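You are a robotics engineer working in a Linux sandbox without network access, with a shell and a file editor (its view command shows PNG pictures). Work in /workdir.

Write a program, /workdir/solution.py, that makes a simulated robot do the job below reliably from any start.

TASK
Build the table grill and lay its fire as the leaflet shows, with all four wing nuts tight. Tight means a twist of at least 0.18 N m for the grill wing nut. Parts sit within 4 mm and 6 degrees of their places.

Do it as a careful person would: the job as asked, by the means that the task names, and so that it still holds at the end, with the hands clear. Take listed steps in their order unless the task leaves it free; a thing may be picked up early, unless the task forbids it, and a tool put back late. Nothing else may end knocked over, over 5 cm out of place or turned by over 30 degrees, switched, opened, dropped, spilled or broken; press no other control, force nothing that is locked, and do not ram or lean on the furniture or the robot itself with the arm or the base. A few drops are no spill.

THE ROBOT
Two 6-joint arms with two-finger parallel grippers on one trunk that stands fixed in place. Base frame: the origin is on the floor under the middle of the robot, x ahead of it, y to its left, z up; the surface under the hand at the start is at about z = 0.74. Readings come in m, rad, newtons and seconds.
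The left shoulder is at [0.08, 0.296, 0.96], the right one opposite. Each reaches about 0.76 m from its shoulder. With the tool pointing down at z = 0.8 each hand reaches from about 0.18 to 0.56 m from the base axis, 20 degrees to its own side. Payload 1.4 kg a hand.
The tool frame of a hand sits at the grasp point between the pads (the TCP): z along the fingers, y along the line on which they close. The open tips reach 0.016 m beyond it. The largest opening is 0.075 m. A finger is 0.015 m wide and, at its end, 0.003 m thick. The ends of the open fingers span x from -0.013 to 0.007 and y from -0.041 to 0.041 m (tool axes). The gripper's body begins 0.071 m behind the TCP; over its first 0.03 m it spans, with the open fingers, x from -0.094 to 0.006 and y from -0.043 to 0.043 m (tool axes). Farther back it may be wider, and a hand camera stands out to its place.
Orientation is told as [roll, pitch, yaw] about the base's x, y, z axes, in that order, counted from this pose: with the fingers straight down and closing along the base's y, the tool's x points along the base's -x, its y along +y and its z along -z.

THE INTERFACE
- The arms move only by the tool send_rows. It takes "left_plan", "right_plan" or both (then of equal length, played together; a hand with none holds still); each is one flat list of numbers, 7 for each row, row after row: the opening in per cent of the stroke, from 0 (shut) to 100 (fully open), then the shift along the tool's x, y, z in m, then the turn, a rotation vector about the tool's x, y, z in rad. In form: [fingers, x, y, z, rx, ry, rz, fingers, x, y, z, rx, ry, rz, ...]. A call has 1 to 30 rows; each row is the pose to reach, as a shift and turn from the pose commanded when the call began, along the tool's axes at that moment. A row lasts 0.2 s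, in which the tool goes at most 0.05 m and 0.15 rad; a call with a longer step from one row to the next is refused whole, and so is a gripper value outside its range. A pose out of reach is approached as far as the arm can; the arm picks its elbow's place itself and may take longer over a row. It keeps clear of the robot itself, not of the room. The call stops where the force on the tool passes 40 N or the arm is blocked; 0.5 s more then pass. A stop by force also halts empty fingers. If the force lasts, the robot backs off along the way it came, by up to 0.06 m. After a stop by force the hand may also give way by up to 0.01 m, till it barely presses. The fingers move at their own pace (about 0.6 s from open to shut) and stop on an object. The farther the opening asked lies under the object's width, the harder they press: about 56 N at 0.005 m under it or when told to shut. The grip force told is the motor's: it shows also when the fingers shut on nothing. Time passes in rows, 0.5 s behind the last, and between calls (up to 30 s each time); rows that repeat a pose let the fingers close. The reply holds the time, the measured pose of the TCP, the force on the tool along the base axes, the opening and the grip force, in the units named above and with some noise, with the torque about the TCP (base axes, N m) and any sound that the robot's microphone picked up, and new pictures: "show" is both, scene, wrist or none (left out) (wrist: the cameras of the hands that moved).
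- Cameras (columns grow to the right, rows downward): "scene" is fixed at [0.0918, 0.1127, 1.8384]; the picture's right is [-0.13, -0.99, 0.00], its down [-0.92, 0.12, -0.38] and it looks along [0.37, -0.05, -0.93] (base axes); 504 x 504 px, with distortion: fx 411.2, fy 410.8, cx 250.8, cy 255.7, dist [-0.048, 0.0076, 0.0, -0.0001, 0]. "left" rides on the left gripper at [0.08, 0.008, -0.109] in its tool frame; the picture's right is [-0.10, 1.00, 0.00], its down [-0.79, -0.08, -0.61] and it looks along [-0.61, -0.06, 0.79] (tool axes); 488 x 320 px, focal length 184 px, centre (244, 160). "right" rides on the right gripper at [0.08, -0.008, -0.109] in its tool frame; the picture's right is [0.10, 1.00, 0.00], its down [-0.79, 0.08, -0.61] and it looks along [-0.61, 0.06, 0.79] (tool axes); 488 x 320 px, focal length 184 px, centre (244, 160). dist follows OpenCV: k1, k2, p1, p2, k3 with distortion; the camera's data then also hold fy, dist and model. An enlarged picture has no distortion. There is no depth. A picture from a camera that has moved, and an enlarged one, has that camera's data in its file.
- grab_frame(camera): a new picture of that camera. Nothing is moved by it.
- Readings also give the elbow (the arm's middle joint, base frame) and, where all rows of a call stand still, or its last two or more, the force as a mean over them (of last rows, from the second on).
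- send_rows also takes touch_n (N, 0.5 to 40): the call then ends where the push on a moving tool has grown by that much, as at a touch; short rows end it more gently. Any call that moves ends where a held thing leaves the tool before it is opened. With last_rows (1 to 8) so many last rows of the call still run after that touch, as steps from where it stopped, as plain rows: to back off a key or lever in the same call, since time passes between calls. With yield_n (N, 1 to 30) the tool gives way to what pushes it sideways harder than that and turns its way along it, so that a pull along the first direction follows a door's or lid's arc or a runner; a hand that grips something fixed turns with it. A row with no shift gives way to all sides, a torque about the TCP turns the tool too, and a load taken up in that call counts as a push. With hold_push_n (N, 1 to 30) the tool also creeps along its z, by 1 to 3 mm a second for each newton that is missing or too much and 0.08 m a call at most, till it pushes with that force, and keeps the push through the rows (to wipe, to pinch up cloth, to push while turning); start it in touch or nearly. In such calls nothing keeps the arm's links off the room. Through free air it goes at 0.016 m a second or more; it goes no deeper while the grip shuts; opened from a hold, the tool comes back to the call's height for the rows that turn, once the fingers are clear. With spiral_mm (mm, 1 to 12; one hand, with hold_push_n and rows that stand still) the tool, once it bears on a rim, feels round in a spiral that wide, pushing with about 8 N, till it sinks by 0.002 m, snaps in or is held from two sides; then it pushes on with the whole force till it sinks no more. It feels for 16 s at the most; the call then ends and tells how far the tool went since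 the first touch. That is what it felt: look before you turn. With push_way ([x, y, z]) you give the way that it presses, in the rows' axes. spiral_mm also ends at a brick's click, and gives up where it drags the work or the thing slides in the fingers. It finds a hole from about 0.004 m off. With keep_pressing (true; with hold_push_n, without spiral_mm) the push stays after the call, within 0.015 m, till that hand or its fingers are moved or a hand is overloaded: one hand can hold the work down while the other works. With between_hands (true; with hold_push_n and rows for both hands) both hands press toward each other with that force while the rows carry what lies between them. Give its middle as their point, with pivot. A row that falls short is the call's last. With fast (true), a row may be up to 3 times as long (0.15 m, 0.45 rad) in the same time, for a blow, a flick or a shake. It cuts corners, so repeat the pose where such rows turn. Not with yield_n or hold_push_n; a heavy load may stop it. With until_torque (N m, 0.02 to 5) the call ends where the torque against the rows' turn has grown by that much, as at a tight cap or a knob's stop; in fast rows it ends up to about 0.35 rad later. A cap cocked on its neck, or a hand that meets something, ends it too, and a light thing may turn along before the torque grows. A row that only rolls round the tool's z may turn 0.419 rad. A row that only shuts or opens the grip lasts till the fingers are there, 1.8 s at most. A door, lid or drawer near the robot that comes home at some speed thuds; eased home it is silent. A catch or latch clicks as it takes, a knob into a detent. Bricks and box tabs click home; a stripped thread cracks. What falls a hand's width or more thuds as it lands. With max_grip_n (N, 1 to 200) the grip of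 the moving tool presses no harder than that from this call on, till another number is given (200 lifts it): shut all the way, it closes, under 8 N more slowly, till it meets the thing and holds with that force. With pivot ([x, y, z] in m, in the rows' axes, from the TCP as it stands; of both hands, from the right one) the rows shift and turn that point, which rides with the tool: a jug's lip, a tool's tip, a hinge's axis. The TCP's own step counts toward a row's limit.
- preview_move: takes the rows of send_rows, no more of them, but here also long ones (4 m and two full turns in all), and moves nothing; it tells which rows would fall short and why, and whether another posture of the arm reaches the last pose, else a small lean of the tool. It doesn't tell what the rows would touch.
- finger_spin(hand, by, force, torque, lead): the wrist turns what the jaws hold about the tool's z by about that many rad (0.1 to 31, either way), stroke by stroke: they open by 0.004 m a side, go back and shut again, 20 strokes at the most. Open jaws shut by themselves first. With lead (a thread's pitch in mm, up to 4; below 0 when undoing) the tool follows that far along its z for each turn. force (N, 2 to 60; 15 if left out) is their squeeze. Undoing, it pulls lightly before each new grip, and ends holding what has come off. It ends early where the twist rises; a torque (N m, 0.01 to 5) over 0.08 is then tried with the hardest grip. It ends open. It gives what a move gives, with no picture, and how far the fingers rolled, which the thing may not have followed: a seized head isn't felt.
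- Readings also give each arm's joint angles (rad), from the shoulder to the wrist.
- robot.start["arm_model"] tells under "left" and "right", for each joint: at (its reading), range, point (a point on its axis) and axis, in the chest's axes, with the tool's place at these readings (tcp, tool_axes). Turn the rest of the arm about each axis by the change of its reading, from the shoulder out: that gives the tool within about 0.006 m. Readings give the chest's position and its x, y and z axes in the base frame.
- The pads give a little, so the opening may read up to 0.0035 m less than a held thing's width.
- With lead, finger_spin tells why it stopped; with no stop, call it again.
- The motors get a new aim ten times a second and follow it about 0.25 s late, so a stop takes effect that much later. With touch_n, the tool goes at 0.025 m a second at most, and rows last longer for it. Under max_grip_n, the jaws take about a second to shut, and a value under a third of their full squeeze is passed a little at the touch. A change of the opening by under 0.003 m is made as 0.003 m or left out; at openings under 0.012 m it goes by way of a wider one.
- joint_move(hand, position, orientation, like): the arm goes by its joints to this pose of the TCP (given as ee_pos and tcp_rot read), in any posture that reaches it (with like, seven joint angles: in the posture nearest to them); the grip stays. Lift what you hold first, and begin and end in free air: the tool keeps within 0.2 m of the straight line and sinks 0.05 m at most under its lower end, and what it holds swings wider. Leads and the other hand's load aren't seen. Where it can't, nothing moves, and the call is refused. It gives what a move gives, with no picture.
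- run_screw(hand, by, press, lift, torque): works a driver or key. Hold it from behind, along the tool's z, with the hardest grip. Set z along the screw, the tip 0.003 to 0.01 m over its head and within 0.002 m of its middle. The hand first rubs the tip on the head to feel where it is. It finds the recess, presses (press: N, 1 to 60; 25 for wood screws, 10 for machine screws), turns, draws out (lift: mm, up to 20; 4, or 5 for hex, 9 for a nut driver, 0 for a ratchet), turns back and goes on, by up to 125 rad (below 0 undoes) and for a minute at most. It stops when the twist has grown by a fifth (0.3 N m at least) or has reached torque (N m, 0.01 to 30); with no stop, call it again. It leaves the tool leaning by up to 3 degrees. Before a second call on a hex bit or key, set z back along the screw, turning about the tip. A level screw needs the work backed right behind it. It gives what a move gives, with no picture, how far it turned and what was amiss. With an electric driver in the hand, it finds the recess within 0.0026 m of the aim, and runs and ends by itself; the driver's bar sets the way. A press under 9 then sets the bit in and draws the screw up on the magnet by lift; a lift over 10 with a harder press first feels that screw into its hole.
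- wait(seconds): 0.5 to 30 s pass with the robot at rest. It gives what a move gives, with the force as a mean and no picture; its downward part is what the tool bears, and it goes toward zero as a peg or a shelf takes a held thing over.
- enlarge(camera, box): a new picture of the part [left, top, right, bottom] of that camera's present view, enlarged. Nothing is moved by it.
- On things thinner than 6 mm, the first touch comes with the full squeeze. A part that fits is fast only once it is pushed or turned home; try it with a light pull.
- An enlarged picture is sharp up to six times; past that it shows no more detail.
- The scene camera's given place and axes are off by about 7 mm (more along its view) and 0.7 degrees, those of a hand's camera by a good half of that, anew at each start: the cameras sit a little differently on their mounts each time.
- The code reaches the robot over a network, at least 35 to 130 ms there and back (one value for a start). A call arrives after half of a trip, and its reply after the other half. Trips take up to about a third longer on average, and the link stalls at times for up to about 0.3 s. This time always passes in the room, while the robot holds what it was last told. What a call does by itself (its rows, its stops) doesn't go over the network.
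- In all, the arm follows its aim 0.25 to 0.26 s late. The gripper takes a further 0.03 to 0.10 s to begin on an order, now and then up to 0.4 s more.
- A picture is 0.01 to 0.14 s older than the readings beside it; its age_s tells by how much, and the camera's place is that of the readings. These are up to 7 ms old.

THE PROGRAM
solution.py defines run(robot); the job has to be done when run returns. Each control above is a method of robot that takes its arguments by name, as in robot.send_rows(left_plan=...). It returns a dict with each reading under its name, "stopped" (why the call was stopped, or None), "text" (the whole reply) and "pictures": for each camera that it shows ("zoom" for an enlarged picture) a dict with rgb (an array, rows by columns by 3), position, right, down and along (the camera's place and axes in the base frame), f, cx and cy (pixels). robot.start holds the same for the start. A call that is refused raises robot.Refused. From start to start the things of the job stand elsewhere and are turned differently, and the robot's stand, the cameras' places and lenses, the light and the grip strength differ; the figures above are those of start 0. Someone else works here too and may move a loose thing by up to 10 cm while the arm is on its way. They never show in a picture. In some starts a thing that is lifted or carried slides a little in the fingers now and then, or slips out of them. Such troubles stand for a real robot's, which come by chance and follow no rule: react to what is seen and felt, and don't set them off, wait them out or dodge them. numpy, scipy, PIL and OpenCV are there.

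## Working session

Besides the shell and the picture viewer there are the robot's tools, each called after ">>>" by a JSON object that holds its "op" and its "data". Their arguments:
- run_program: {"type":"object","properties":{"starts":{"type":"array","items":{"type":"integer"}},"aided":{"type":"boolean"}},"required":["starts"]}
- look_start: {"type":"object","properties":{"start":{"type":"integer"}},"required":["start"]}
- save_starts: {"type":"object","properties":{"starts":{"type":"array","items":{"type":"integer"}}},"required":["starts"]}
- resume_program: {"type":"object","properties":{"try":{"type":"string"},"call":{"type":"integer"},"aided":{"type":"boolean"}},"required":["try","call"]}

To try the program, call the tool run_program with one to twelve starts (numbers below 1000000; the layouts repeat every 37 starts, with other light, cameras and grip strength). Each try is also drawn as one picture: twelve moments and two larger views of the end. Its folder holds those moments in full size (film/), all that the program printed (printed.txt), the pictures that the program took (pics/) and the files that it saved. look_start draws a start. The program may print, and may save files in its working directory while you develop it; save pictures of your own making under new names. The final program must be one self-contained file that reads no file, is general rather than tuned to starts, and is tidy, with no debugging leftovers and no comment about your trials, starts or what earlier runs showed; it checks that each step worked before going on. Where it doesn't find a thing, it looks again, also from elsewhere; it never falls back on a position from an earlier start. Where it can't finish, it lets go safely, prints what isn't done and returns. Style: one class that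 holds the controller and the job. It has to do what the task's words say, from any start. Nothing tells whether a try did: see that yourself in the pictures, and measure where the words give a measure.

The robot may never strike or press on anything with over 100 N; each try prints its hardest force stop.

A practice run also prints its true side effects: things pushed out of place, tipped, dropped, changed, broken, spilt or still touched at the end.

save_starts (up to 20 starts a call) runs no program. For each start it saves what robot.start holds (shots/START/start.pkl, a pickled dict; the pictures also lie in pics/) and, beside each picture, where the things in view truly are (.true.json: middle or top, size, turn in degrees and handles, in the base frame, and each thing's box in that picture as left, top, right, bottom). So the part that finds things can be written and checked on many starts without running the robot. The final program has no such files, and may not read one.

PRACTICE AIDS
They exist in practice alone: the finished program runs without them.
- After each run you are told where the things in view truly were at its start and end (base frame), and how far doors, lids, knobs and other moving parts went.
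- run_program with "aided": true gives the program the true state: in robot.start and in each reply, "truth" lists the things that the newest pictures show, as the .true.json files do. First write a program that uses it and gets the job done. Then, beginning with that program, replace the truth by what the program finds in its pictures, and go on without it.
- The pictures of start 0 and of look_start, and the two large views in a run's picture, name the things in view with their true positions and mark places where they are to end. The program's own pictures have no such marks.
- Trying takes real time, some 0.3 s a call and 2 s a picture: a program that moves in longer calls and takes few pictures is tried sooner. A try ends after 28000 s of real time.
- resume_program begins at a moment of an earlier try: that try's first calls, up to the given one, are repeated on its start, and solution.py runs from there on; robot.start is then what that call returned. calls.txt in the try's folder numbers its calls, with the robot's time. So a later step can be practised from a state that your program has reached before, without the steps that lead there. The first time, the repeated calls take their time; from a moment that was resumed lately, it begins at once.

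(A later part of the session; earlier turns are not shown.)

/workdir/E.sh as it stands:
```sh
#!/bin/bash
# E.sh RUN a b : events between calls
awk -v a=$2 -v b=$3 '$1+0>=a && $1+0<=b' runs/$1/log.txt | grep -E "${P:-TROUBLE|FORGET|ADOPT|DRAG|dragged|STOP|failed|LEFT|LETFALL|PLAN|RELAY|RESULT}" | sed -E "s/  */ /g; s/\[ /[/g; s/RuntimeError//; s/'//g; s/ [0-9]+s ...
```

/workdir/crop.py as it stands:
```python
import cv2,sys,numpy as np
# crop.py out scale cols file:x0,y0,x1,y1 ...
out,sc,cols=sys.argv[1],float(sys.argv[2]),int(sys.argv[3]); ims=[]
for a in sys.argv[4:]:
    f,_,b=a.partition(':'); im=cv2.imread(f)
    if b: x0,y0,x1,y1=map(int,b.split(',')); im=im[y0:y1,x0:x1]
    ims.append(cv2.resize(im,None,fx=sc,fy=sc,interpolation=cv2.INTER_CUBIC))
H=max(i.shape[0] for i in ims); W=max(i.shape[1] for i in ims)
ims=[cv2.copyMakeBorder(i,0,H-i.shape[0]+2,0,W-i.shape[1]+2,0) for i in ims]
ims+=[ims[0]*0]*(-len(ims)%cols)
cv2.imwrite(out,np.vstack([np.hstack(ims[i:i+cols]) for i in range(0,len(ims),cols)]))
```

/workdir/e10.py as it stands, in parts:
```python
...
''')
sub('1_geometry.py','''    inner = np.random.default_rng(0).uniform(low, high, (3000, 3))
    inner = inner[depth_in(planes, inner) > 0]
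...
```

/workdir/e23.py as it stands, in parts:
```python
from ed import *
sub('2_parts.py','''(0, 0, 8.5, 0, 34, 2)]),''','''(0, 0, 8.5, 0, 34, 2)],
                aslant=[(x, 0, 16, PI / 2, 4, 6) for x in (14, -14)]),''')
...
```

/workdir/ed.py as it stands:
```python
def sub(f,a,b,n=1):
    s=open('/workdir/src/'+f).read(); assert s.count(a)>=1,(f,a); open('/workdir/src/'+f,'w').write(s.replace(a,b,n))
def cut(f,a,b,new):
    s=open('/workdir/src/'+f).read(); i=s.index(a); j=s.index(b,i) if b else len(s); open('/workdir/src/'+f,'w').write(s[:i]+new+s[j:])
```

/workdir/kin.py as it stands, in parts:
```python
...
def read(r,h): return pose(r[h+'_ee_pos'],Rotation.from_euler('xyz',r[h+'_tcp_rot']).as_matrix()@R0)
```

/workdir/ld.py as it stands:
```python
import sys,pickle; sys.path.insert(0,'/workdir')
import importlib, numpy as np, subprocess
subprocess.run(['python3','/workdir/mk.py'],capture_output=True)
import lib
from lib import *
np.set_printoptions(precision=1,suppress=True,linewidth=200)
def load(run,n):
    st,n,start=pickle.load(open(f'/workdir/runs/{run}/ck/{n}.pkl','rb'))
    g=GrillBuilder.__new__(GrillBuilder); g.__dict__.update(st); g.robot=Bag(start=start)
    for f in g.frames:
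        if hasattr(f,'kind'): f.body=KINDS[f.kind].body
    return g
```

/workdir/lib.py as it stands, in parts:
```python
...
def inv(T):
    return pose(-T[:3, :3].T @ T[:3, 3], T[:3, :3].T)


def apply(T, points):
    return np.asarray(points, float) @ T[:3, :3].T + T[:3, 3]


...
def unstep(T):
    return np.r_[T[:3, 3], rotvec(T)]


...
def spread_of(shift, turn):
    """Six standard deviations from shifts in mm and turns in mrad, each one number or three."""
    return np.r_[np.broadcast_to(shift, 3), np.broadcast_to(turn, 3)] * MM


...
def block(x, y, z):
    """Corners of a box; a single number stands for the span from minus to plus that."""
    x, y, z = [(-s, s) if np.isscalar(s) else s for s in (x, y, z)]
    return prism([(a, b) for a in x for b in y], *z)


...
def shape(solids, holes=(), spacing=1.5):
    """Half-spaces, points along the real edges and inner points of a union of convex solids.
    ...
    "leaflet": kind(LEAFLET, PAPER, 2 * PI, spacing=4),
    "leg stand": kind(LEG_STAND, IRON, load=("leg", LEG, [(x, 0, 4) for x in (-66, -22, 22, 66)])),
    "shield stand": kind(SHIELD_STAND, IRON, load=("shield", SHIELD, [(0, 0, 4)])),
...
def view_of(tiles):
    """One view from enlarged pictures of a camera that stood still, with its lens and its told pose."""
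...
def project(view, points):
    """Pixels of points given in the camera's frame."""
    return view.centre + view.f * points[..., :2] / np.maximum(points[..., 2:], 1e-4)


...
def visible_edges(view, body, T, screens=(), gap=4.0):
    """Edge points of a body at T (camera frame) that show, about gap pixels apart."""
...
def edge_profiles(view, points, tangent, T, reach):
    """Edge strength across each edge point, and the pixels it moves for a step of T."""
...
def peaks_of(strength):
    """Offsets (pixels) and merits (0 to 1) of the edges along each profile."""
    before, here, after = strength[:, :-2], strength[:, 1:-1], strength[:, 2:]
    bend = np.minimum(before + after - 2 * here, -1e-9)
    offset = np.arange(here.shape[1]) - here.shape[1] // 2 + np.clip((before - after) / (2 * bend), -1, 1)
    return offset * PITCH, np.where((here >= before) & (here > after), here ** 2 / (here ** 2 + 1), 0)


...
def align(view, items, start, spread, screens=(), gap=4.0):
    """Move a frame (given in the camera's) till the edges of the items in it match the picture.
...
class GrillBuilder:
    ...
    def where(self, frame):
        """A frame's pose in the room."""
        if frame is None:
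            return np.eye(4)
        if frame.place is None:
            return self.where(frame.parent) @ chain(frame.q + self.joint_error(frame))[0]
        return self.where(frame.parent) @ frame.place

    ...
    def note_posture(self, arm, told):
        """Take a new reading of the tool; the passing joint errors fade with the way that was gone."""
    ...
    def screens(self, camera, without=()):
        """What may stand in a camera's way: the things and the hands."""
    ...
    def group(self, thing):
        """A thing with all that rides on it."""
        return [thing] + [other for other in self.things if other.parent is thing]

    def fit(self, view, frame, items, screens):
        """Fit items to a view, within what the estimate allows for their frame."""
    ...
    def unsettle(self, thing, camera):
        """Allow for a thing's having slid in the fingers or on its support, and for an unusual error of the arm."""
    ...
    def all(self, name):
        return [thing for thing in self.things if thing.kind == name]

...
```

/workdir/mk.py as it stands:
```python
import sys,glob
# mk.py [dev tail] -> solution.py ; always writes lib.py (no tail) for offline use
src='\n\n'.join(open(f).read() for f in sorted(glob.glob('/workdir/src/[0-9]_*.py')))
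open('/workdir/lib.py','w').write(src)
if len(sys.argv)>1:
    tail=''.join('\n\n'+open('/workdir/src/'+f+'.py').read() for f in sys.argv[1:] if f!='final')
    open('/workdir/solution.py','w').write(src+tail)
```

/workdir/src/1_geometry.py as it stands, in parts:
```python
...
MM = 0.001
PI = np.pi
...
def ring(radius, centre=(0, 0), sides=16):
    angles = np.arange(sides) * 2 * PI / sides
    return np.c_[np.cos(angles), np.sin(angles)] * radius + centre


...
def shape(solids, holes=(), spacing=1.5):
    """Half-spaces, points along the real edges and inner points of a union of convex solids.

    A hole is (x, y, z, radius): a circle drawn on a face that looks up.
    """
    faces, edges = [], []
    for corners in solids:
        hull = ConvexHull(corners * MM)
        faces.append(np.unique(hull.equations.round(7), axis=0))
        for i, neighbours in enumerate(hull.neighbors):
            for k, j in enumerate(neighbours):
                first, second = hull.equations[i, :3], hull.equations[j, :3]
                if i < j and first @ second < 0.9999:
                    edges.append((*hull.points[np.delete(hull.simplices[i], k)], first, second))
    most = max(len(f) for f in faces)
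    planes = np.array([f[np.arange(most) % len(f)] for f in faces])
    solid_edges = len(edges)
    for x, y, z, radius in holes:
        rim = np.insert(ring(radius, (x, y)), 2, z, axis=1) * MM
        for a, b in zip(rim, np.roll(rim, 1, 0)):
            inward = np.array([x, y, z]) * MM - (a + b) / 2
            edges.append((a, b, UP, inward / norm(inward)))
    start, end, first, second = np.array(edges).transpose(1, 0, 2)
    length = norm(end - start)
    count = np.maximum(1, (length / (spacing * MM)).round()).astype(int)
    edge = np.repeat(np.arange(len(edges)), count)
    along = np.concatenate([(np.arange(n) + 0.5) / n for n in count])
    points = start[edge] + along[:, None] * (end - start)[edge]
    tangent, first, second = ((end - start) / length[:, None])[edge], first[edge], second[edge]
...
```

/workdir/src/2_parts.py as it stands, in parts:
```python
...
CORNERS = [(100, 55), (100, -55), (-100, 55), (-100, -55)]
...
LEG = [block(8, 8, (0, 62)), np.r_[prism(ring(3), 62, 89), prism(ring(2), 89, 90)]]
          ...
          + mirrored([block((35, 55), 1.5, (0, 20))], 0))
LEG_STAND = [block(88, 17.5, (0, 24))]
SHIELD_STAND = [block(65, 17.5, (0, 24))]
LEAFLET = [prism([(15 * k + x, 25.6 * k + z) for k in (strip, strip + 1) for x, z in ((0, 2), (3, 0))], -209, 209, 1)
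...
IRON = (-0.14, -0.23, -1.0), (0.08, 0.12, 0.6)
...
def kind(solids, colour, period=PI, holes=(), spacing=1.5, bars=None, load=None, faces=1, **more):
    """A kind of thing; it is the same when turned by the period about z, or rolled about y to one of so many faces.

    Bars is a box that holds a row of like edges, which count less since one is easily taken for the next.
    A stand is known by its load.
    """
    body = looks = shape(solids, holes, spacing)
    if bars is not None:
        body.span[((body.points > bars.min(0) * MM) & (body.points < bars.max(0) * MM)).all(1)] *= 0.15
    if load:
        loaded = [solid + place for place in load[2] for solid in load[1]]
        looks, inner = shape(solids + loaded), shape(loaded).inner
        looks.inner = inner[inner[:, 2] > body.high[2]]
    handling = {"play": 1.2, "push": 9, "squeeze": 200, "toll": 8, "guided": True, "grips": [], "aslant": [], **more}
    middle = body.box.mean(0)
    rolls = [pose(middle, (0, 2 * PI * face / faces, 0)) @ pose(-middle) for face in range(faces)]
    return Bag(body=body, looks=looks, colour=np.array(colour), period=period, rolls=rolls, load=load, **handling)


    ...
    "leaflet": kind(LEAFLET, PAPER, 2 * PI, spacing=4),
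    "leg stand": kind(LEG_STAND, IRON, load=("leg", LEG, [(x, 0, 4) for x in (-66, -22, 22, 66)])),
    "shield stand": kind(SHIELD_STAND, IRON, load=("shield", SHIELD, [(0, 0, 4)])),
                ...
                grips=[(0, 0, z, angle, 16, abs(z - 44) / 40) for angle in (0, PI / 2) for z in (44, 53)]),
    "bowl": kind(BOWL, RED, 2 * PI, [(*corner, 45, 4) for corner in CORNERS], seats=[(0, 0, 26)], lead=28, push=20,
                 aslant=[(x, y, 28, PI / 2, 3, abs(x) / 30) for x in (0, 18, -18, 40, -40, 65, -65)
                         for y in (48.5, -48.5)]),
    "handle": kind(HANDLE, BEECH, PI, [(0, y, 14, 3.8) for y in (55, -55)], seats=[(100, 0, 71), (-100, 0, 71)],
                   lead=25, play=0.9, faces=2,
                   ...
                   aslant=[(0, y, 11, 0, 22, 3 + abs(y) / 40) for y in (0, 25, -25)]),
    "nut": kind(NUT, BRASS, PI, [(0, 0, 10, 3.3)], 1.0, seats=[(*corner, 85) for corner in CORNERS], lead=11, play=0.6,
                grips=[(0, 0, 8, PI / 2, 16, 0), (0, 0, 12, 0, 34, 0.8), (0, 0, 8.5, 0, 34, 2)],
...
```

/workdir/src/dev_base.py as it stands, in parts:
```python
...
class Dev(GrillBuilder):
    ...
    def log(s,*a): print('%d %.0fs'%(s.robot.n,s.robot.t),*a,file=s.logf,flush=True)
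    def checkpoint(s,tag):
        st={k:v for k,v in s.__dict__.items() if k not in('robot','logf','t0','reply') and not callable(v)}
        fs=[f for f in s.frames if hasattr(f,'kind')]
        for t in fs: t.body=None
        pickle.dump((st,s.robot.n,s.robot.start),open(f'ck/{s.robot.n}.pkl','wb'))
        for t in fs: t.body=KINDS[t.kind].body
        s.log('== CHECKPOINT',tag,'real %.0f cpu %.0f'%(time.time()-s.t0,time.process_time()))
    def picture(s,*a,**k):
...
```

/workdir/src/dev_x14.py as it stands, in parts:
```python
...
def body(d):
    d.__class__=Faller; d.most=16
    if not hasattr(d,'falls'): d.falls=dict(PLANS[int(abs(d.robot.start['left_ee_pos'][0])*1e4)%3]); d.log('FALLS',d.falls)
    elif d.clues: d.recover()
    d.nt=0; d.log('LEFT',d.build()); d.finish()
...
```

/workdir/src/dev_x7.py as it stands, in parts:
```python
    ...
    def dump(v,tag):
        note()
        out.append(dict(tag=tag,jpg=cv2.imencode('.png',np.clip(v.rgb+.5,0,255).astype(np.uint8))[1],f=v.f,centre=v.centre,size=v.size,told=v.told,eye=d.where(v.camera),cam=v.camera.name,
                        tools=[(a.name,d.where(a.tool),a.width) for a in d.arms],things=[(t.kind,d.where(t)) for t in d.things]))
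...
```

```bash
cd /workdir; cat >> ld.py <<'EOF'
import json,functools
@functools.cache
def zooms(run): return {int(l.split()[0]):i+1 for i,l in enumerate(l for l in open(f'/workdir/runs/{run}/calls.txt') if 'enlarge' in l)}
def tile(run,n):
    b=f'/workdir/runs/{run}/pics/%03d_zoom'%zooms(run)[n]; t=json.load(open(b+'.json')); t['rgb']=cv2.imread(b+'.png')[...,::-1]; return t
def view_at(g,run,n,arm):
    import os
    ts=[tile(run,n)]
    while n-1 in zooms(run) and not os.path.exists(f'/workdir/runs/{run}/o/%04d.jpg'%(n-1)) and len(ts)<12: n-=1; ts.insert(0,tile(run,n))
    v=lib.view_of(ts); v.camera=arm.camera if arm else g.scene
    if arm: g.note_posture(arm,v.told@inv(arm.mount))
    return v
def overlay(view,fits,path):
    im=(255*(np.clip(view.rgb,0,255)/255.)**.7).astype(np.uint8)[...,::-1].copy()
    for f in fits:
        for p,w in zip(project(view,apply(f.T,f.points)),f.fits):
            cv2.circle(im,tuple((p*16).round().astype(int).tolist()),8,(0,255,0) if w>.3 else (255,0,255),-1,cv2.LINE_AA,4)
    cv2.imwrite(path,im)
EOF
cat > t59.py <<'EOF'
from ld import *
run='059_start15'; g=load(run,124); arm=g.arms[0]; arm.width=.036
v=view_at(g,run,130,arm); st=g.all('leg stand')[0]; mem=g.group(st)
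items=[(p.body,np.eye(4) if p is st else p.place) for p in mem]; sc=g.screens(v.camera,mem)
T=inv(g.where(v.camera))@g.where(st)
def rep(tag,f):
    print(tag,'%.2f'%f.score,len(f.points),unstep(inv(T)@f.T)*1000)
for faint in (.035,.07,.14):
    v.faint=faint; c=g.cov.copy()
    rep('narrow',g.fit(v,st,items,sc)); g.unsettle(st,v.camera); f=g.fit(v,st,items,sc); rep('wide',f); g.cov=c
    f=align(v,items,T,np.diag(spread_of(5,20)),sc); f=align(v,items,f.T,np.diag(spread_of(2,20)),sc); rep('free',f)
    if faint==.035: overlay(v,[f],'v/b.jpg')
EOF
timeout 100 python3 t59.py
```

```text
Traceback (most recent call last):
  File "/workdir/t59.py", line 3, in <module>
    v=view_at(g,run,130,arm); st=g.all('leg stand')[0]; mem=g.group(st)
  File "/workdir/ld.py", line 20, in view_at
    ts=[tile(run,n)]
        ~~~~^^^^^^^
  File "/workdir/ld.py", line 17, in tile
    b=f'/workdir/runs/{run}/pics/%03d_zoom'%zooms(run)[n]; t=json.load(open(b+'.json')); t['rgb']=cv2.imread(b+'.png')[...,::-1]; return t
                                                                       ~~~~^^^^^^^^^^^
FileNotFoundError: [Errno 2] No such file or directory: '/workdir/runs/059_start15/pics/078_zoom.json'
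```

```bash
cd /workdir; sed -i "s/%03d_zoom'%zooms(run)\[n\]/%03d_zoom'%n/" ld.py; ls runs/059_start15/pics | grep -E "^1[23]._" | tr '\n' ' ' | cut -c1-200; timeout 100 python3 t59.py
```

```text
120_zoom.json 120_zoom.png 121_zoom.json 121_zoom.png 124_zoom.json 124_zoom.png 125_zoom.json 125_zoom.png 126_zoom.json 126_zoom.png 127_zoom.json 127_zoom.png 129_zoom.json 129_zoom.png 130_zoom.jsTraceback (most recent call last):
  File "/workdir/t59.py", line 3, in <module>
    v=view_at(g,run,130,arm); st=g.all('leg stand')[0]; mem=g.group(st)
  File "/workdir/ld.py", line 21, in view_at
    while n-1 in zooms(run) and not os.path.exists(f'/workdir/runs/{run}/o/%04d.jpg'%(n-1)) and len(ts)<12: n-=1; ts.insert(0,tile(run,n))
                                                                                                                              ~~~~^^^^^^^
  File "/workdir/ld.py", line 17, in tile
    b=f'/workdir/runs/{run}/pics/%03d_zoom'%n; t=json.load(open(b+'.json')); t['rgb']=cv2.imread(b+'.png')[...,::-1]; return t
                                                           ~~~~^^^^^^^^^^^
FileNotFoundError: [Errno 2] No such file or directory: '/workdir/runs/059_start15/pics/128_zoom.json'
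```

```bash
cd /workdir; python3 -c "
from ld import *
import os
z=sorted(zooms('059_start15')); p=sorted(int(f.split('_')[0]) for f in os.listdir('runs/059_start15/pics') if f.endswith('zoom.json')); print(len(z),len(p),z[:24],p[:24],z[-3:],p[-3:])"
```

```text
1446 1446 [5, 6, 7, 8, 9, 10, 11, 12, 13, 14, 15, 16, 20, 22, 24, 27, 28, 31, 32, 33, 34, 37, 38, 39] [6, 7, 8, 9, 10, 11, 12, 13, 14, 15, 16, 17, 22, 24, 26, 30, 31, 35, 36, 37, 38, 42, 43, 44] [3012, 3016, 3017] [3086, 3090, 3091]
```

```bash
cd /workdir; python3 - <<'EOF'
s=open('ld.py').read()
i=s.index('def zooms'); j=s.index('def tile')
s=s[:i]+'''def zooms(run):
    import os
    p=sorted(int(f.split('_')[0]) for f in os.listdir(f'/workdir/runs/{run}/pics') if f.endswith('zoom.json'))
    return dict(zip((int(l.split()[0]) for l in open(f'/workdir/runs/{run}/calls.txt') if 'enlarge' in l),p))
'''+s[j:].replace("%03d_zoom'%n","%03d_zoom'%zooms(run)[n]")
open('ld.py','w').write(s)
EOF
timeout 100 python3 t59.py
```

```text
narrow 0.61 702 [ 2.2 -0.4 -4.   0.6 -4.3  1.3]
wide 0.63 685 [ 2.2 -0.7 -4.3 -3.7 -3.2 -0.1]
free 0.63 683 [ 2.1 -1.1 -4.6 -9.7 -1.5 -0.7]
narrow 0.49 701 [ 2.2 -0.3 -4.   1.5 -4.2  1.6]
wide 0.50 698 [ 2.2 -0.6 -4.3 -2.1 -3.4  0.2]
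free 0.50 680 [  2.1  -1.1  -4.7 -10.3  -1.5  -0.6]
narrow 0.32 704 [ 2.2 -0.2 -4.   3.6 -4.2  2.2]
wide 0.33 700 [ 2.2 -0.4 -4.3  2.  -3.6  1. ]
free 0.33 682 [ 2.1 -1.  -4.7 -8.1 -2.2 -0.2]
```

View /workdir/v/b.jpg

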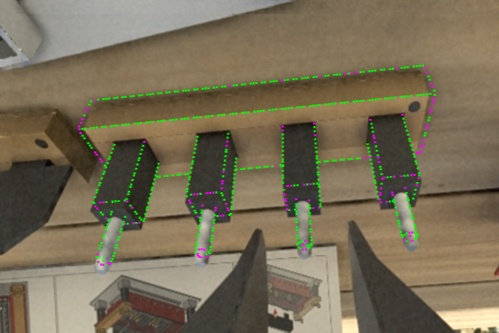

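```bash
cd /workdir; cat > e25.py <<'EOF'
from ed import *
sub('1_geometry.py','''    A hole is (x, y, z, radius): a circle drawn on a face that looks up.''','''    A hole is an outline and a height: its rim is drawn on a face that looks up.''')
sub('1_geometry.py','''    for x, y, z, radius in holes:
        rim = np.insert(ring(radius, (x, y)), 2, z, axis=1) * MM
        for a, b in zip(rim, np.roll(rim, 1, 0)):
            inward = np.array([x, y, z]) * MM - (a + b) / 2''','''    for rim, z in holes:
        rim = np.insert(rim, 2, z, axis=1) * MM
        for a, b in zip(rim, np.roll(rim, 1, 0)):
            inward = rim.mean(0) - (a + b) / 2''')
sub('2_parts.py','[(*corner, 45, 4) for corner in CORNERS], seats=[(0, 0, 26)], lead=28, push=20,\n                 aslant','[(ring(4, corner), 45) for corner in CORNERS], seats=[(0, 0, 26)], lead=28, push=20,\n                 aslant')
sub('2_parts.py','[(0, y, 14, 3.8) for y in (55, -55)]','[(ring(3.8, (0, y)), 14) for y in (55, -55)]')
sub('2_parts.py','[(0, 0, 10, 3.3)]','[(ring(3.3), 10)]')
sub('2_parts.py','''    "leg stand": kind(LEG_STAND, IRON, load=("leg", LEG, [(x, 0, 4) for x in (-66, -22, 22, 66)])),''','''    "leg stand": kind(LEG_STAND, IRON, PI, [(SOCKET + (x, 0), 24) for x in range(-66, 67, 44)],
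                      load=("leg", LEG, [(x, 0, 4) for x in range(-66, 67, 44)])),''')
sub('2_parts.py','''SHIELD_STAND =''','''SOCKET = np.array([(1, 1), (-1, 1), (-1, -1), (1, -1)]) * 8.5
SHIELD_STAND =''')
sub('2_parts.py','''    A stand is known by its load.''','''    A stand is known by its load, since its own wood hardly shows against the table.''')
sub('2_parts.py','''        looks.inner = inner[inner[:, 2] > body.high[2]]
''','''        looks.inner = inner[inner[:, 2] > body.high[2]]
        body.span[(abs(body.points) > 0.99 * body.high)[:, :2].any(1)] *= 0.15
''')
EOF
python3 e25.py; timeout 100 python3 t59.py
```

```text
narrow 0.76 560 [ 2.1 -0.5 -0.  -0.7 -3.1  0.8]
wide 0.75 544 [ 2.1 -0.6 -0.  -1.4 -2.9  0.1]
free 0.75 544 [ 2.2 -0.6 -0.  -2.3 -3.1  0.1]
narrow 0.63 559 [ 2.1 -0.5 -0.  -0.7 -3.1  1. ]
wide 0.63 544 [ 2.2 -0.6 -0.  -1.3 -3.   0.1]
free 0.63 544 [ 2.2 -0.6 -0.  -2.3 -3.2  0.2]
narrow 0.41 553 [ 2.2 -0.1 -4.2  4.8 -4.5  2.2]
wide 0.41 550 [ 2.2 -0.2 -4.4  4.4 -4.4  1.5]
free 0.41 545 [ 2.2 -0.7 -4.7 -2.2 -3.2  0.5]
```

View /workdir/v/b.jpg

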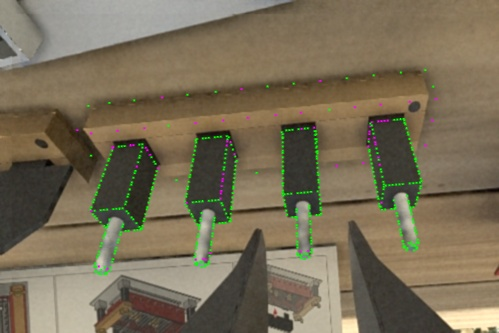

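```bash
cd /workdir; cat > t60.py <<'EOF'
from ld import *
import re
kindname=sys.argv[1]; data=[]
for run in ['059_start%d'%s for s in (4,9,11,12,13,15,17)]+['056_start%d'%s for s in (3,7,14,18)]:
    L=[l.split() for l in open(f'runs/{run}/log.txt')]
    i=[k for k,w in enumerate(L) if len(w)>4 and w[2]=='PLAN' and w[3]==kindname][0]
    ck=[int(w[0]) for w in L[:i] if len(w)>3 and w[3]=='CHECKPOINT'][-1]
    g=load(run,ck); arm=g.arms[L[i][5]=='right']; arm.width=.036 if kindname=='leg' else .023
    ns=[int(w[0]) for w in L[i:] if len(w)>4 and w[2:5]==['see',kindname,'stand']][:2]
    st=g.all(kindname+' stand')[0]; mem=g.group(st)
    for n in ns:
        v=view_at(g,run,n,arm); items=[(p.body,p.place) for p in mem[1:]]; sc=g.screens(v.camera,mem)
        T=inv(g.where(v.camera))@g.where(st); s2=sc+[(st.body,T,.002)]
        f=align(v,items,T,np.diag(spread_of(3,15)),s2); f=align(v,items,f.T,np.diag(spread_of(2,15)),s2)
        data.append((v,f.T,sc+[(b,f.T@p,0) for b,p in items],f.score))
print([round(d[3],2) for d in data])
def val(body,sel):
    out=[]
    for v,T,sc,_ in data:
        i=visible_edges(v,body,T,sc); i=i[sel(body.points[i]*1000)]
        if len(i): o,m=peaks_of(edge_profiles(v,body.points[i],body.tangent[i],T,4)[0]); out+=list((m*np.exp(-.5*(o/1.)**2)).max(1))
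    return np.mean(out)*100
hx=88 if kindname=='leg' else 65
for h in (18,19,20,21,22,24):
    print(h,'top long',np.array([val(shape([block(hx,w,(0,h))]),lambda p:(p[:,2]>h-.1)&(abs(p[:,0])<hx-1)) for w in (14,15,16,17,18,19,20)]).round(),'ends',np.array([val(shape([block(x,17,(0,h))]),lambda p:(p[:,2]>h-.1)&(abs(p[:,0])>x-.1)) for x in hx+np.arange(-6,7,2)]).round(),
      'hole',np.array([val(shape([block(hx,17,(0,h))],[(SOCKET/8.5*r+(x,0),h) for x in (-66,-22,22,66)]),lambda p:(abs(p[:,1])<13)&(abs(p[:,0])<80)) for r in (8.3,8.8,9.3,10,11)]).round() if kindname=='leg' else '')
pickle.dump([(d[0].rgb,d[0].f,d[0].centre,d[1]) for d in data],open('/tmp/st.pkl','wb'))
EOF
timeout 280 python3 t60.py leg; timeout 280 python3 t60.py shield
```

```text
[0.81, 0.78, 0.77, 0.76, 0.83, 0.87, 0.85, 0.86, 0.84, 0.84, 0.83, 0.85, 0.82, 0.81, 0.79, 0.79, 0.87, 0.86, 0.72, 0.66, 0.76, 0.78]
18 top long [17. 17. 26. 41. 42. 32. 25.] ends [23. 23. 40. 36. 32. 26. 23.] hole [59. 45. 40. 33. 29.]
19 top long [18. 16. 17. 39. 62. 30. 20.] ends [26. 17. 53. 28. 32. 24. 22.] hole [82. 72. 44. 26. 30.]
20 top long [17. 17. 13. 28. 82. 28. 19.] ends [24. 24. 36. 30. 30. 24. 22.] hole [53. 86. 77. 24. 26.]
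21 top long [17. 17. 18. 28. 57. 48. 20.] ends [22. 46. 30. 30. 28. 25. 23.] hole [38. 56. 67. 47. 22.]
22 top long [19. 20. 21. 26. 46. 40. 36.] ends [28. 34. 36. 28. 26. 25. 23.] hole [43. 45. 48. 43. 36.]
24 top long [26. 22. 17. 32. 39. 23. 32.] ends [28. 27. 27. 24. 24. 24. 21.] hole [50. 50. 45. 33. 32.]
[0.89, 0.76, 0.77, 0.75, 0.83, 0.61, 0.8, 0.79, 0.86, 0.77, 0.79, 0.8, 0.76, 0.77, 0.77, 0.87, 0.82, 0.7, 0.79, 0.79, 0.8, 0.81]
18 top long [12. 18. 32. 32. 32. 39. 51.] ends [15. 18. 19. 38. 42. 25. 26.] hole 
19 top long [11. 17. 32. 33. 31. 40. 53.] ends [13. 21. 19. 39. 35. 24. 24.] hole 
20 top long [11. 19. 32. 34. 31. 41. 54.] ends [12. 23. 21. 42. 29. 26. 22.] hole 
21 top long [11. 20. 33. 34. 32. 44. 54.] ends [13. 25. 23. 45. 27. 28. 22.] hole 
22 top long [11. 20. 34. 34. 32. 46. 52.] ends [15. 28. 20. 46. 29. 29. 22.] hole 
24 top long [12. 19. 36. 31. 33. 52. 47.] ends [20. 26. 23. 36. 26. 28. 20.] hole 
```

```bash
cd /workdir; sed -i 's/for w in (14,15,16,17,18,19,20)/for w in (19,19.5,20,20.5,21,22,23)/; s/hx+np.arange(-6,7,2)/hx+np.arange(-4,4,1)/' t60.py; cat >> t60.py <<'EOF'
body=shape([block(hx,20,(0,20))]); ims=[]
for k,(v,T,sc,_) in enumerate(data[:12:3]):
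    i=visible_edges(v,body,T,sc,8); overlay(v,[Bag(T=T,points=body.points[i],fits=np.ones(len(i)))],f'v/s{k}.jpg')
EOF
timeout 280 python3 t60.py shield | tail -6; python3 crop.py v/b.jpg 1 2 v/s0.jpg v/s1.jpg v/s2.jpg v/s3.jpg; timeout 280 python3 t60.py leg | grep ^20
```

```text
18 top long [39. 44. 51. 51. 43. 32. 24.] ends [18. 22. 19. 18. 38. 52. 42. 26.] hole 
19 top long [40. 47. 53. 50. 40. 32. 23.] ends [21. 23. 19. 20. 39. 54. 35. 23.] hole 
20 top long [41. 50. 54. 47. 36. 32. 23.] ends [23. 23. 21. 24. 42. 52. 29. 23.] hole 
21 top long [44. 53. 54. 45. 35. 30. 22.] ends [25. 25. 23. 25. 45. 42. 27. 25.] hole 
22 top long [46. 56. 52. 40. 34. 29. 22.] ends [28. 25. 20. 27. 46. 33. 29. 29.] hole 
24 top long [52. 59. 47. 35. 34. 28. 21.] ends [26. 20. 23. 33. 36. 28. 26. 31.] hole 
20 top long [28. 19. 19. 21. 23. 23. 22.] ends [24. 85. 36. 21. 30. 30. 30. 30.] hole [53. 86. 77. 24. 26.]
```

View /workdir/v/b.jpg

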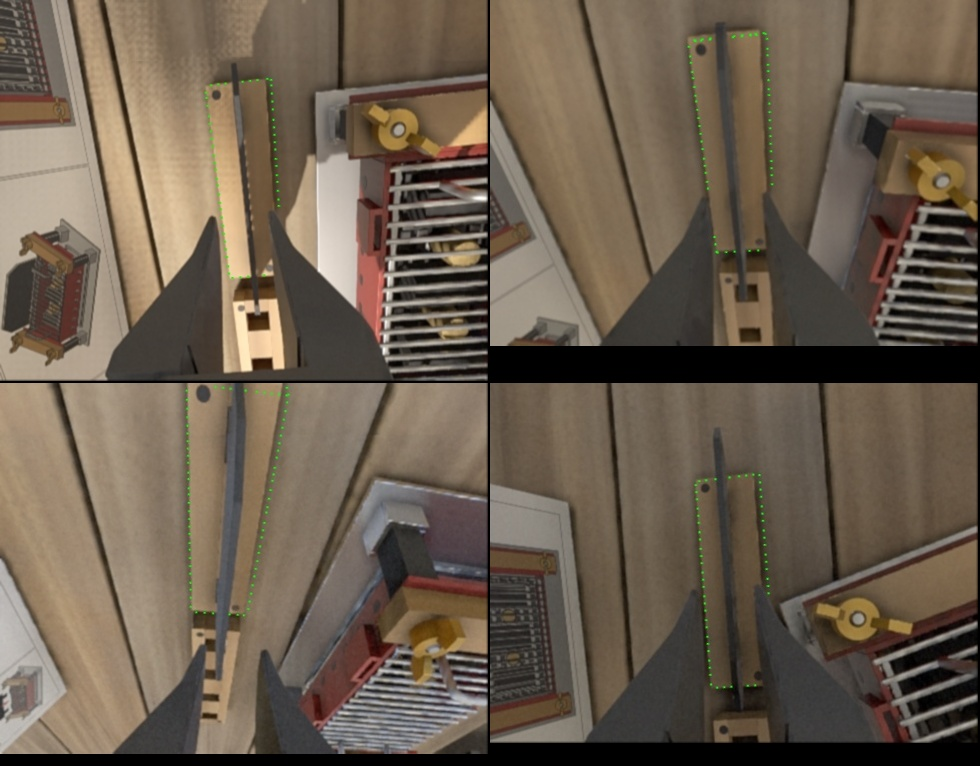

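```bash
cd /workdir; cat > e26.py <<'EOF'
from ed import *
sub('2_parts.py','block(88, 17.5, (0, 24))','block(85, 18, (0, 20))')
sub('2_parts.py','block(65, 17.5, (0, 24))','block(66, 20, (0, 20))')
sub('2_parts.py','(1, -1)]) * 8.5','(1, -1)]) * 8.9')
sub('2_parts.py','''        body.span[(abs(body.points) > 0.99 * body.high)[:, :2].any(1)] *= 0.15
''','')
sub('2_parts.py',', since its own wood hardly shows against the table.','.')
EOF
python3 e26.py; timeout 100 python3 t59.py | head -3; export P="PLAN|lower|held|failed|RESULT"; echo 13;  W=110 N=14 ./E.sh 059_start13 374 430; echo 12; W=110 N=22 ./E.sh 059_start12 1620 1790; echo 15; W=110 N=12 ./E.sh 059_start15 2230 2450
```

```text
narrow 0.75 778 [ 2.1 -0.8 -0.1 -3.1 -2.8  0.7]
wide 0.75 777 [ 2.1 -0.8 -0.1 -4.  -2.6  0.5]
free 0.76 773 [ 2.1 -0.8 -0.1 -5.2 -2.6  0.5]
13
374 lower [0. 0. 7.6] -> [8.8 2. 18 22 -37 -2.4] F18 
392 lower [-5.4 -1.8 9.8] -> [-2.2 -0.8 13 8.2 -11 0.7] F10 
395 lower [-0. -0. -2.] -> [0.7 0.1 5.3 2.9 33 3.8] F12 
398 lower [-0. -0. -7.] -> [2.9 0.7 -0.3 5.4 -9.6 4.4] F14 
403 RESULT [0.2 2.4 -0.4 4.9 -0.4 10] 
409 PLAN bowl 12 left cost 0.0 seat [0. 0.] pad [0. -48 28] tilt 0 L 0.00 from [576 438]
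12
1620 lower [0. 0. -4.] -> [-0.6 -0.4 -0.7 1.3 -1.3 1.9] F1 
1625 RESULT [0.4 -0.8 -0.1 9.1 -3.8 1.4] 
1625 PLAN shield 16 right cost 2.3 seat [-0. -52] pad [0. 0. 62] tilt 23 L 0.00 from [524 -53]
1641 held [-0.2 0. 0.3 -2.5 9. 0.4] w2.3
1681 lower [0. 0. 11] -> [0.3 0.6 14 3.4 -1.1 2.2] F1 
1690 lower [-0. -0. -2.] -> [-0.9 3.9 0.9 58 25 -5.9] F1 
1690 set_in failed (the shield does not go home)
1732 lower [0. 0. 11] -> [-0.1 0.4 11 0.6 -2.6 0.6] F0 
1741 lower [-0. -0. -2.] -> [-1.6 3.8 0.7 58 31 -3.3] F1 
1741 set_in failed (the shield does not go home)
1782 lower [0. 0. 11] -> [-0. -0.5 11 -7.5 1.9 -0.2] F1 
15
2249 lower [0. 0. -4.] -> [-0.4 0.2 -0.3 7.2 1.6 2.9] F3 
2256 RESULT [-0.5 -1.2 0.1 2.5 0.1 1.5] 
2256 PLAN shield 17 left cost 6.6 seat [0. 52] pad [-40 0. 62] tilt -37 L 0.00 from [583 -55]
2275 held [-0.2 0.1 0.6 5.3 -15 1.2] w2.4
2298 lower [0. 0. 11] -> [4.1 -4.9 22 -24 -25 -2.8] F3 
2316 lower [-2.5 2.9 13] -> [-2.8 0.3 25 -28 -8.3 -0.5] F3 
2330 lower [-0.9 2.8 15] -> [-0.2 2.8 24 -14 -3.7 3.8] F5 
2347 lower [-0.7 0.9 15] -> [1.5 0.7 21 -2.4 -9.2 1.7] F2 
2364 lower [-1.4 0.7 12] -> [-0.9 -1.4 24 -13 -8.8 -0.1] F4 
2379 lower [-1.3 1.5 15] -> [0. -0.4 24 -10 -12 -3.4] F3 
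2396 lower [-0.8 1.4 15] -> [0.9 1. 21 -10 -7.7 3.9] F2 
2410 lower [-1.5 1.4 12] -> [0.5 2.3 21 -0.2 -5.9 0.1] F4 
```

```bash
cd /workdir; awk '$1>=1672 && $1<=1690' runs/059_start12/log.txt | grep -E "see (shield|plate|bowl)" | sed -E "s/  */ /g" | cut -c1-100; R=runs/059_start12/o; f=$(ls $R | awk -F. '$1>=1676 && $1<=1690' | tail -4 | sed "s|^|$R/|"); echo $f; python3 crop.py v/b.jpg 0.9 2 $f
```

```text
1677 1727s see shield 16 0.70 174 [ 0.9 0. -1.3 1.6 -7.3 0.4] m0.4
1677 1727s see plate 10 0.68 3097 [-0.1 -0.4 0.2 -1. -1.4 -2.1] m1.1
1677 1727s see bowl 11 0.77 258 [-0.1 -0. -0.4 -0.3 -0.2 -0.4] m1.0
1681 1727s see plate 10 0.66 2642 [ 1. 0.9 0.8 0.2 3.6 -0.2] m2.0
1681 1727s see shield 16 0.71 56 [-0.3 -0.1 -0.3 -0.3 6.8 0.1] m0.5
1686 1731s see shield 16 0.79 150 [-1.3 -0. 0.5 0.5 46.6 -0. ] m0.3
1686 1731s see plate 10 0.66 3200 [-0.2 0.7 -0.8 0.7 0.8 0.2] m1.1
1686 1731s see bowl 11 0.76 233 [-0.1 -0. -0.4 -0.2 -0.1 -0.3] m0.9
1690 1731s see plate 10 0.67 2631 [ 1.2 0.8 0.7 -0.6 2.1 -0.1] m1.7
1690 1731s see shield 16 0.82 38 [-0.4 -0.5 0.3 -8.4 6.2 0.4] m0.2
runs/059_start12/o/1677.jpg runs/059_start12/o/1681.jpg runs/059_start12/o/1686.jpg runs/059_start12/o/1690.jpg
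```

View /workdir/v/b.jpg

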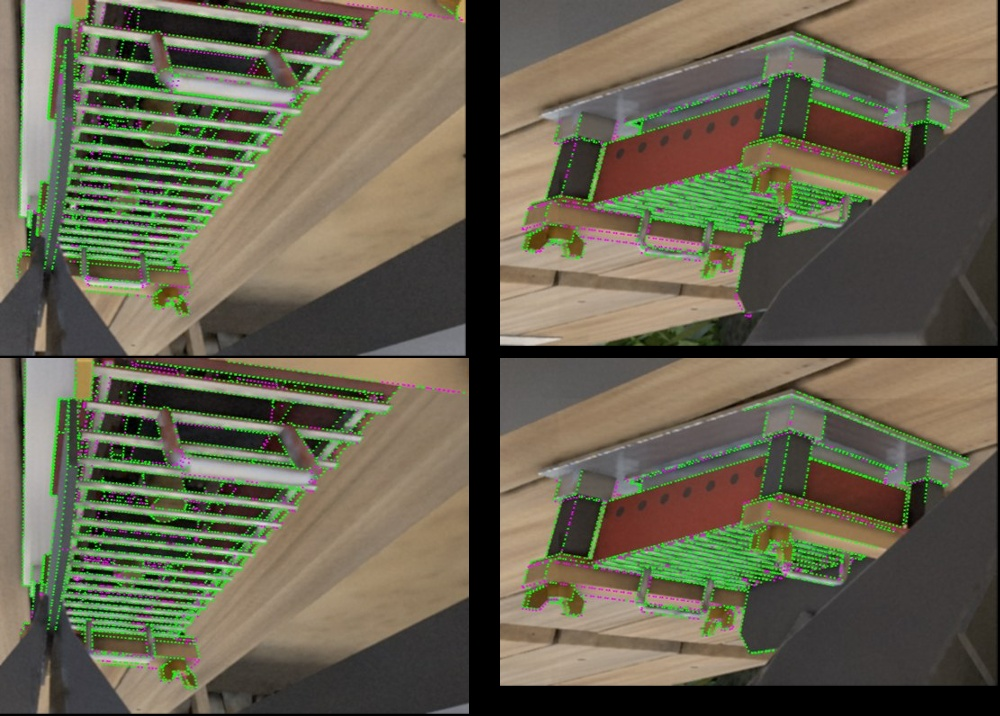

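```bash
cd /workdir; awk '$1>=2331 && $1<=2364' runs/059_start15/log.txt | grep -E "see (shield|nudge)|lower" | sed -E "s/  */ /g; s/\[ /[/g" | cut -c1-110; R=runs/059_start15/o; f=$(ls $R | awk -F. '$1>=2356 && $1<=2364' | tail -2 | sed "s|^|$R/|"); echo $f; python3 crop.py v/b.jpg 1 2 $f; awk '$1>=2410' runs/059_start15/log.txt | grep lower | sed -E "s/.*-> \[//; s/  */ /g" | awk '{printf "%s %s %.0f | ", $1,$2,$3}'
```

```text
2333 2073s see shield 17 0.80 207 [0.4 0. -0.3 0.4 2.9 -0.1] m0.1
2334 2073s see shield 17 0.69 174 [-0.5 0.3 -0.4 -0.9 1.5 0.5] m0.5
2335 2075s see nudge [0.4 0.5 -3.1] -> [-1.4 1.1 -2.4] [3.3 0.4 -0.5 9.7 -3.9 -4.3]
2336 2076s see nudge [-1.4 1.1 -2.4] -> [-1.4 0.8 -3.1] [-0.9 2.1 -1.2 -0.7 1. -2.5]
2337 2076s see nudge [-1.4 0.8 -3.1] -> [-1.4 0.4 -1.7] [-1. -4.2 1.3 0.5 0.2 3.9]
2339 2076s see shield 17 0.83 205 [-1.1 0. 0.2 -0. 41.9 0.3] m0.3
2340 2076s see shield 17 0.69 175 [-0.5 0.2 -0.3 -0.5 1. -0. ] m0.4
2341 2079s see nudge [-0.7 0.1 -1.6] -> [-1.4 -0. -0.1] [-0.7 -5.3 2.9 1.6 0.6 0.4]
2342 2080s see nudge [-1.4 -0. -0.1] -> [-0.1 0.8 -1.3] [1.8 3.3 -0.5 -5.3 0.2 -2.1]
2343 2080s see nudge [-0.1 0.8 -1.3] -> [0.2 1.1 -0.5] [2. -0.7 0.5 -0.2 -3. 0.2]
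2346 2082s see shield 17 0.81 204 [-0.4 -0. 0.3 0.1 9.1 0. ] m0.1
2347 2082s see shield 17 0.70 168 [-1.1 0.4 -0.1 -0.5 2.4 -0.1] m0.5
2347 2082s lower [-0.7 0.9 15. ] -> [1.5 0.7 21.4 -2.4 -9.2 1.7] F2 
2350 2084s see shield 17 0.80 206 [0.2 0. -0.5 0.5 21.2 0. ] m0.2
2351 2084s see shield 17 0.70 170 [-0.5 0.5 -0.3 -0.6 0.5 0.2] m0.4
2352 2086s see nudge [1.8 0.1 -4.5] -> [-1.6 0.6 -0.2] [1.7 -10.9 1.5 20. -0.7 3.1]
2353 2087s see nudge [-1.6 0.6 -0.2] -> [-1.7 0. -0.6] [-0.4 2.9 -1.6 0.1 -2.1 -5.9]
2354 2088s see nudge [-1.7 0. -0.6] -> [-1.1 0.1 -0.7] [-0.8 -0.6 -0.2 -1.6 2.2 7.5]
2356 2088s see shield 17 0.84 205 [-0.7 0. 0. 0.2 41.2 0. ] m0.2
2357 2088s see shield 17 0.69 174 [-0.9 0.3 -0.2 -0.6 0.1 0.3] m0.5
2358 2090s see nudge [-0.6 0. -0.7] -> [-1.5 1.3 -0.1] [3.1 -0.9 -0.8 7.6 -0.7 -1.9]
2359 2090s see nudge [-1.5 1.3 -0.1] -> [-1. 0.2 -0.4] [-0.9 3.4 -1.3 -3.8 -3.9 -7.4]
2360 2091s see nudge [-1. 0.2 -0.4] -> [-0.4 0.3 0.2] [0.1 -3.6 3.8 -4.7 0.4 8.2]
2363 2093s see shield 17 0.77 206 [-0.9 -0. 0.4 -0. 37.5 0.1] m0.2
2364 2093s see shield 17 0.69 175 [-0.6 0.3 -0.1 -0.9 -0.2 0.3] m0.3
2364 2093s lower [-1.4 0.7 12.4] -> [-0.9 -1.4 24.9 -13.1 -8.8 -0.1] F4 
runs/059_start15/o/2363.jpg runs/059_start15/o/2364.jpg
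0.5 2.3 21 | -0.6 -2. 25 | 1.5 0.6 22 | 2.8 -1.6 22 | 1. -1.5 22 | 0.3 -0.1 22 | 0.3 1.3 21 | -0.9 0.3 25 | -0.3 0.6 25 | 0.2 1. 21 | 0.2 0.3 22 | 0.4 -0. 21 | -0.7 -1.7 25 | 2.5 -1. 21 | 1.6 -0.7 22 | 0.2 -0.4 22 | 0.6 0.5 22 | -1. 0.5 25 | 0.5 1.4 21 | -0.2 -1.3 25 | 0.3 0.6 22 | -0.1 -0.8 24 | -1.1 -0.3 25 | 3. -2.2 22 | 0.4 -1.4 22 | -2.4 0.2 25 | 1.2 1.8 22 | 1.5 0.1 22 | -3.1 -0.5 25 | 0.4 -0.9 22 | 1.1 0.4 22 | 0.8 1.7 22 | -0.8 -1.5 25 | 2.6 -1.8 21 | 0.5 -1. 22 | -1.9 -0.3 25 | 0.5 1.4 22 | 2.3 1.6 16 | 2.5 1.2 1 | 
```

View /workdir/v/b.jpg

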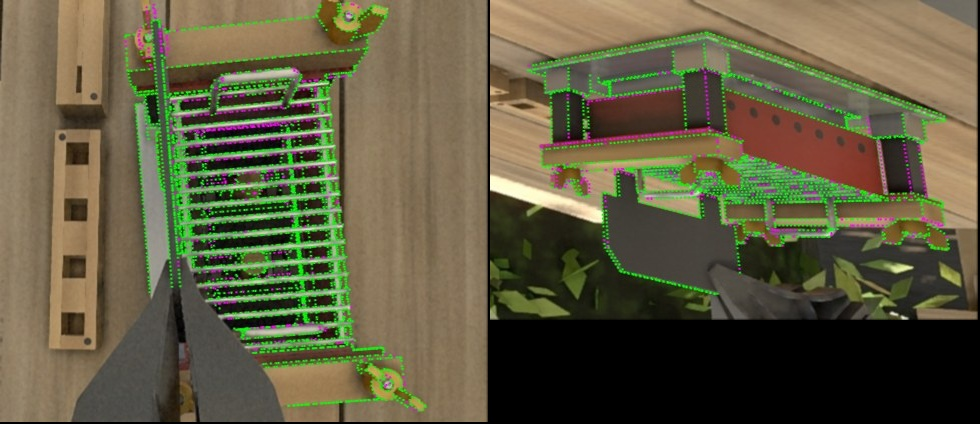

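```bash
cd /workdir; R=runs/059_start15/o; python3 - <<'EOF'
from ld import *
g=load('059_start15',2256)
for n in (2275,2363):
    v=view_at(g,'059_start15',n,g.arms[0]); overlay(v,[],f'v/r{n}.png'); print(v.size,v.f)
EOF
python3 crop.py v/b.jpg 2.6 4 $R/2363.jpg:115,0,215,300 v/r2363.png:115,0,215,300 $R/2275.jpg:190,0,290,300 v/r2275.png:190,0,290,300; awk '$1>=2256 && $1<=2290' runs/059_start15/log.txt | grep -E "see (shield|bowl|plate)|lower" | sed -E "s/  */ /g; s/\[ /[/g" | cut -c1-90 | head -14
```

```text
[488 373] 347.6
[488 422] 347.6
2256 2012s see plate 10 0.63 3678 [1.2 0.8 -0.7 -0.4 -0.2 -3.6] m1.0
2261 2025s see shield stand 16 0.88 232 [0. 0.5 -0.4 5.2 2. -0.6] m0.5
2261 2025s see shield 17 0.89 138 [0.1 -0. 0.1 0.1 0.6 -0.2] m0.1
2264 2026s see shield stand 16 0.84 316 [0.2 1.9 1.6 9.5 -0.3 -2.8] m1.5
2264 2026s see shield 17 0.82 176 [0. -0.1 0.1 -0.5 0.1 -2.1] m0.5
2267 2028s see shield stand 16 0.81 345 [-0.8 0.5 -1.1 1.9 2.2 -0.2] m1.2
2267 2028s see shield 17 0.79 197 [0. -0.1 -0. -0.2 0.6 -0.7] m0.3
2275 2034s see shield 17 0.87 209 [-0.6 0. 0.7 0.4 43.4 -0.1] m0.2
2279 2038s see shield 17 0.86 209 [0.2 -0. 0.3 -0.2 37.8 -0.2] m0.2
2279 2038s see plate 10 0.66 3184 [0.4 -0.8 -1.1 3.2 6.1 -8.3] m1.9
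2279 2038s see bowl 12 0.73 385 [0.1 0.3 0.6 0.1 -0.6 0.2] m1.5
2281 2038s see plate 10 0.64 2065 [-3. -0.2 -1.8 -7.5 0.7 -2.3] m1.7
2281 2038s see shield 17 0.68 178 [1.8 1.7 -0.4 -0. -15.3 -2.2] m2.1
2284 2040s see shield 17 0.87 204 [-0.7 -0.1 -0.2 -0.7 21.9 -0. ] m0.4
```

View /workdir/v/b.jpg

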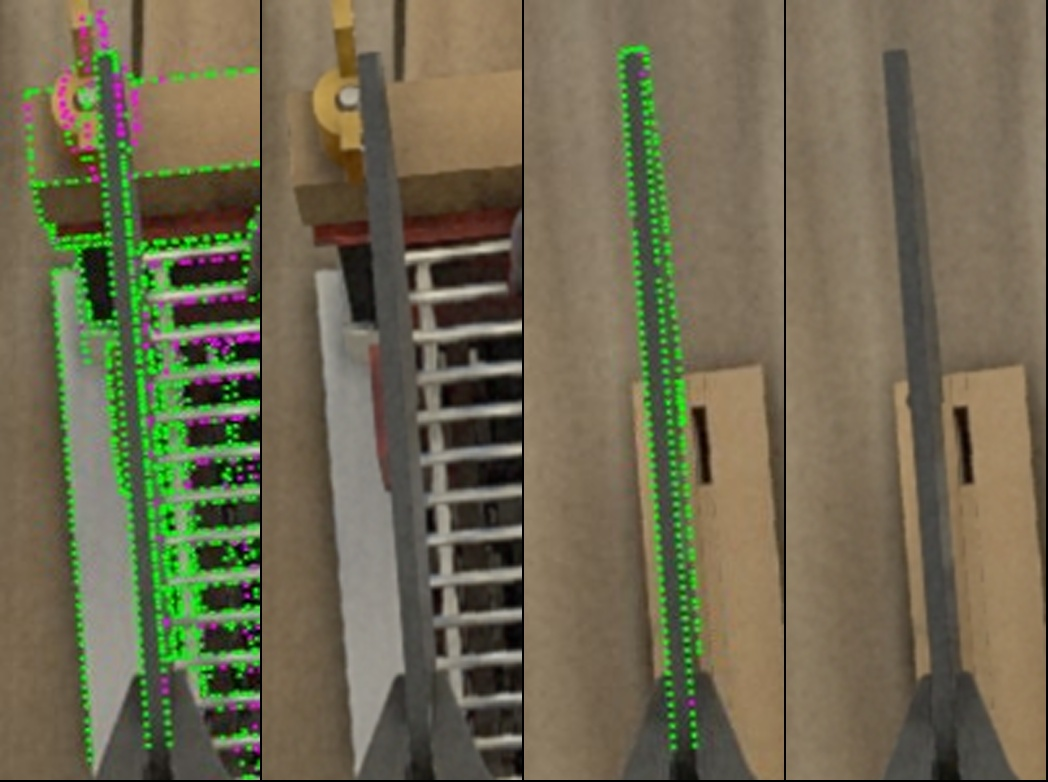

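```bash
cd /workdir; R=runs/059_start15/o; awk '$1>=2985' runs/059_start15/log.txt | grep -E "see (shield|bowl|plate)|lower|RESULT" | sed -E "s/  */ /g; s/\[ /[/g" | cut -c1-90 | tail -17; n=$(grep "see bowl" runs/059_start15/log.txt | tail -2 | cut -d' ' -f1 | tr '\n' ' '); set -- $n; python3 - <<EOF
from ld import *
g=load('059_start15',2256)
for n in ($1,$2):
    v=view_at(g,'059_start15',n,g.arms[0]); overlay(v,[],f'v/r{n}.png')
EOF
python3 crop.py v/b.jpg 2.6 4 $R/$1.jpg:115,0,215,300 v/r$1.png:115,0,215,300 $R/$2.jpg:115,0,215,300 v/r$2.png:115,0,215,300
```

```text
3001 2503s see plate 10 0.65 2082 [-0.1 0. 0.1 -0.2 0.2 -0.2] m0.2
3001 2503s see shield 17 0.70 177 [-0.2 0.2 0.1 -0.9 1.5 0.3] m0.4
3007 2508s see shield 17 0.77 201 [1.4 0. 0.5 0.4 -51.9 -0.2] m0.3
3007 2508s see plate 10 0.64 3308 [1. -1.1 -0.7 -0.7 1.8 -4. ] m1.4
3007 2508s see bowl 12 0.81 320 [-0. 0.2 0.2 -0.3 -0.4 0.4] m0.7
3008 2508s see plate 10 0.65 2069 [0.2 -0.2 0.1 0. -0. -0.5] m0.3
3008 2508s see shield 17 0.69 148 [-0.5 0.3 -0.2 -0.5 1.9 0.3] m0.2
3008 2508s lower [-0.9 1.1 12.5] -> [2.3 1.6 16.2 -1.1 -15. 1. ] F2 
3011 2511s see shield 17 0.76 193 [1.4 0. 0.8 0.1 -1.6 0.7] m0.2
3011 2511s see plate 10 0.64 3494 [0.5 -0.7 0.3 -0.8 -0.7 -1.4] m0.8
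3011 2511s see bowl 12 0.79 327 [-0. 0.1 0.1 -0.1 -0.4 0.2] m0.5
3012 2511s see plate 10 0.65 2090 [-0. -0.1 0.1 0.3 -0.5 -0.2] m0.4
3012 2511s see shield 17 0.75 114 [-0.2 0.6 -0.3 -0.1 -0.2 0. ] m0.5
3012 2511s lower [-0. -0. -2.] -> [2.5 1.2 1. -0.8 -13.1 5.4] F1 
3017 2516s see plate 10 0.62 3212 [-0.5 1. 1. -1.3 -0.5 3.5] m1.6
3017 2516s see shield 17 0.77 192 [-0.1 -2.1 -0.1 6.4 -2.3 -6.4] m1.8
3017 2516s RESULT [-1.4 0.8 -0. 6.4 -2.2 -1.3] 
```

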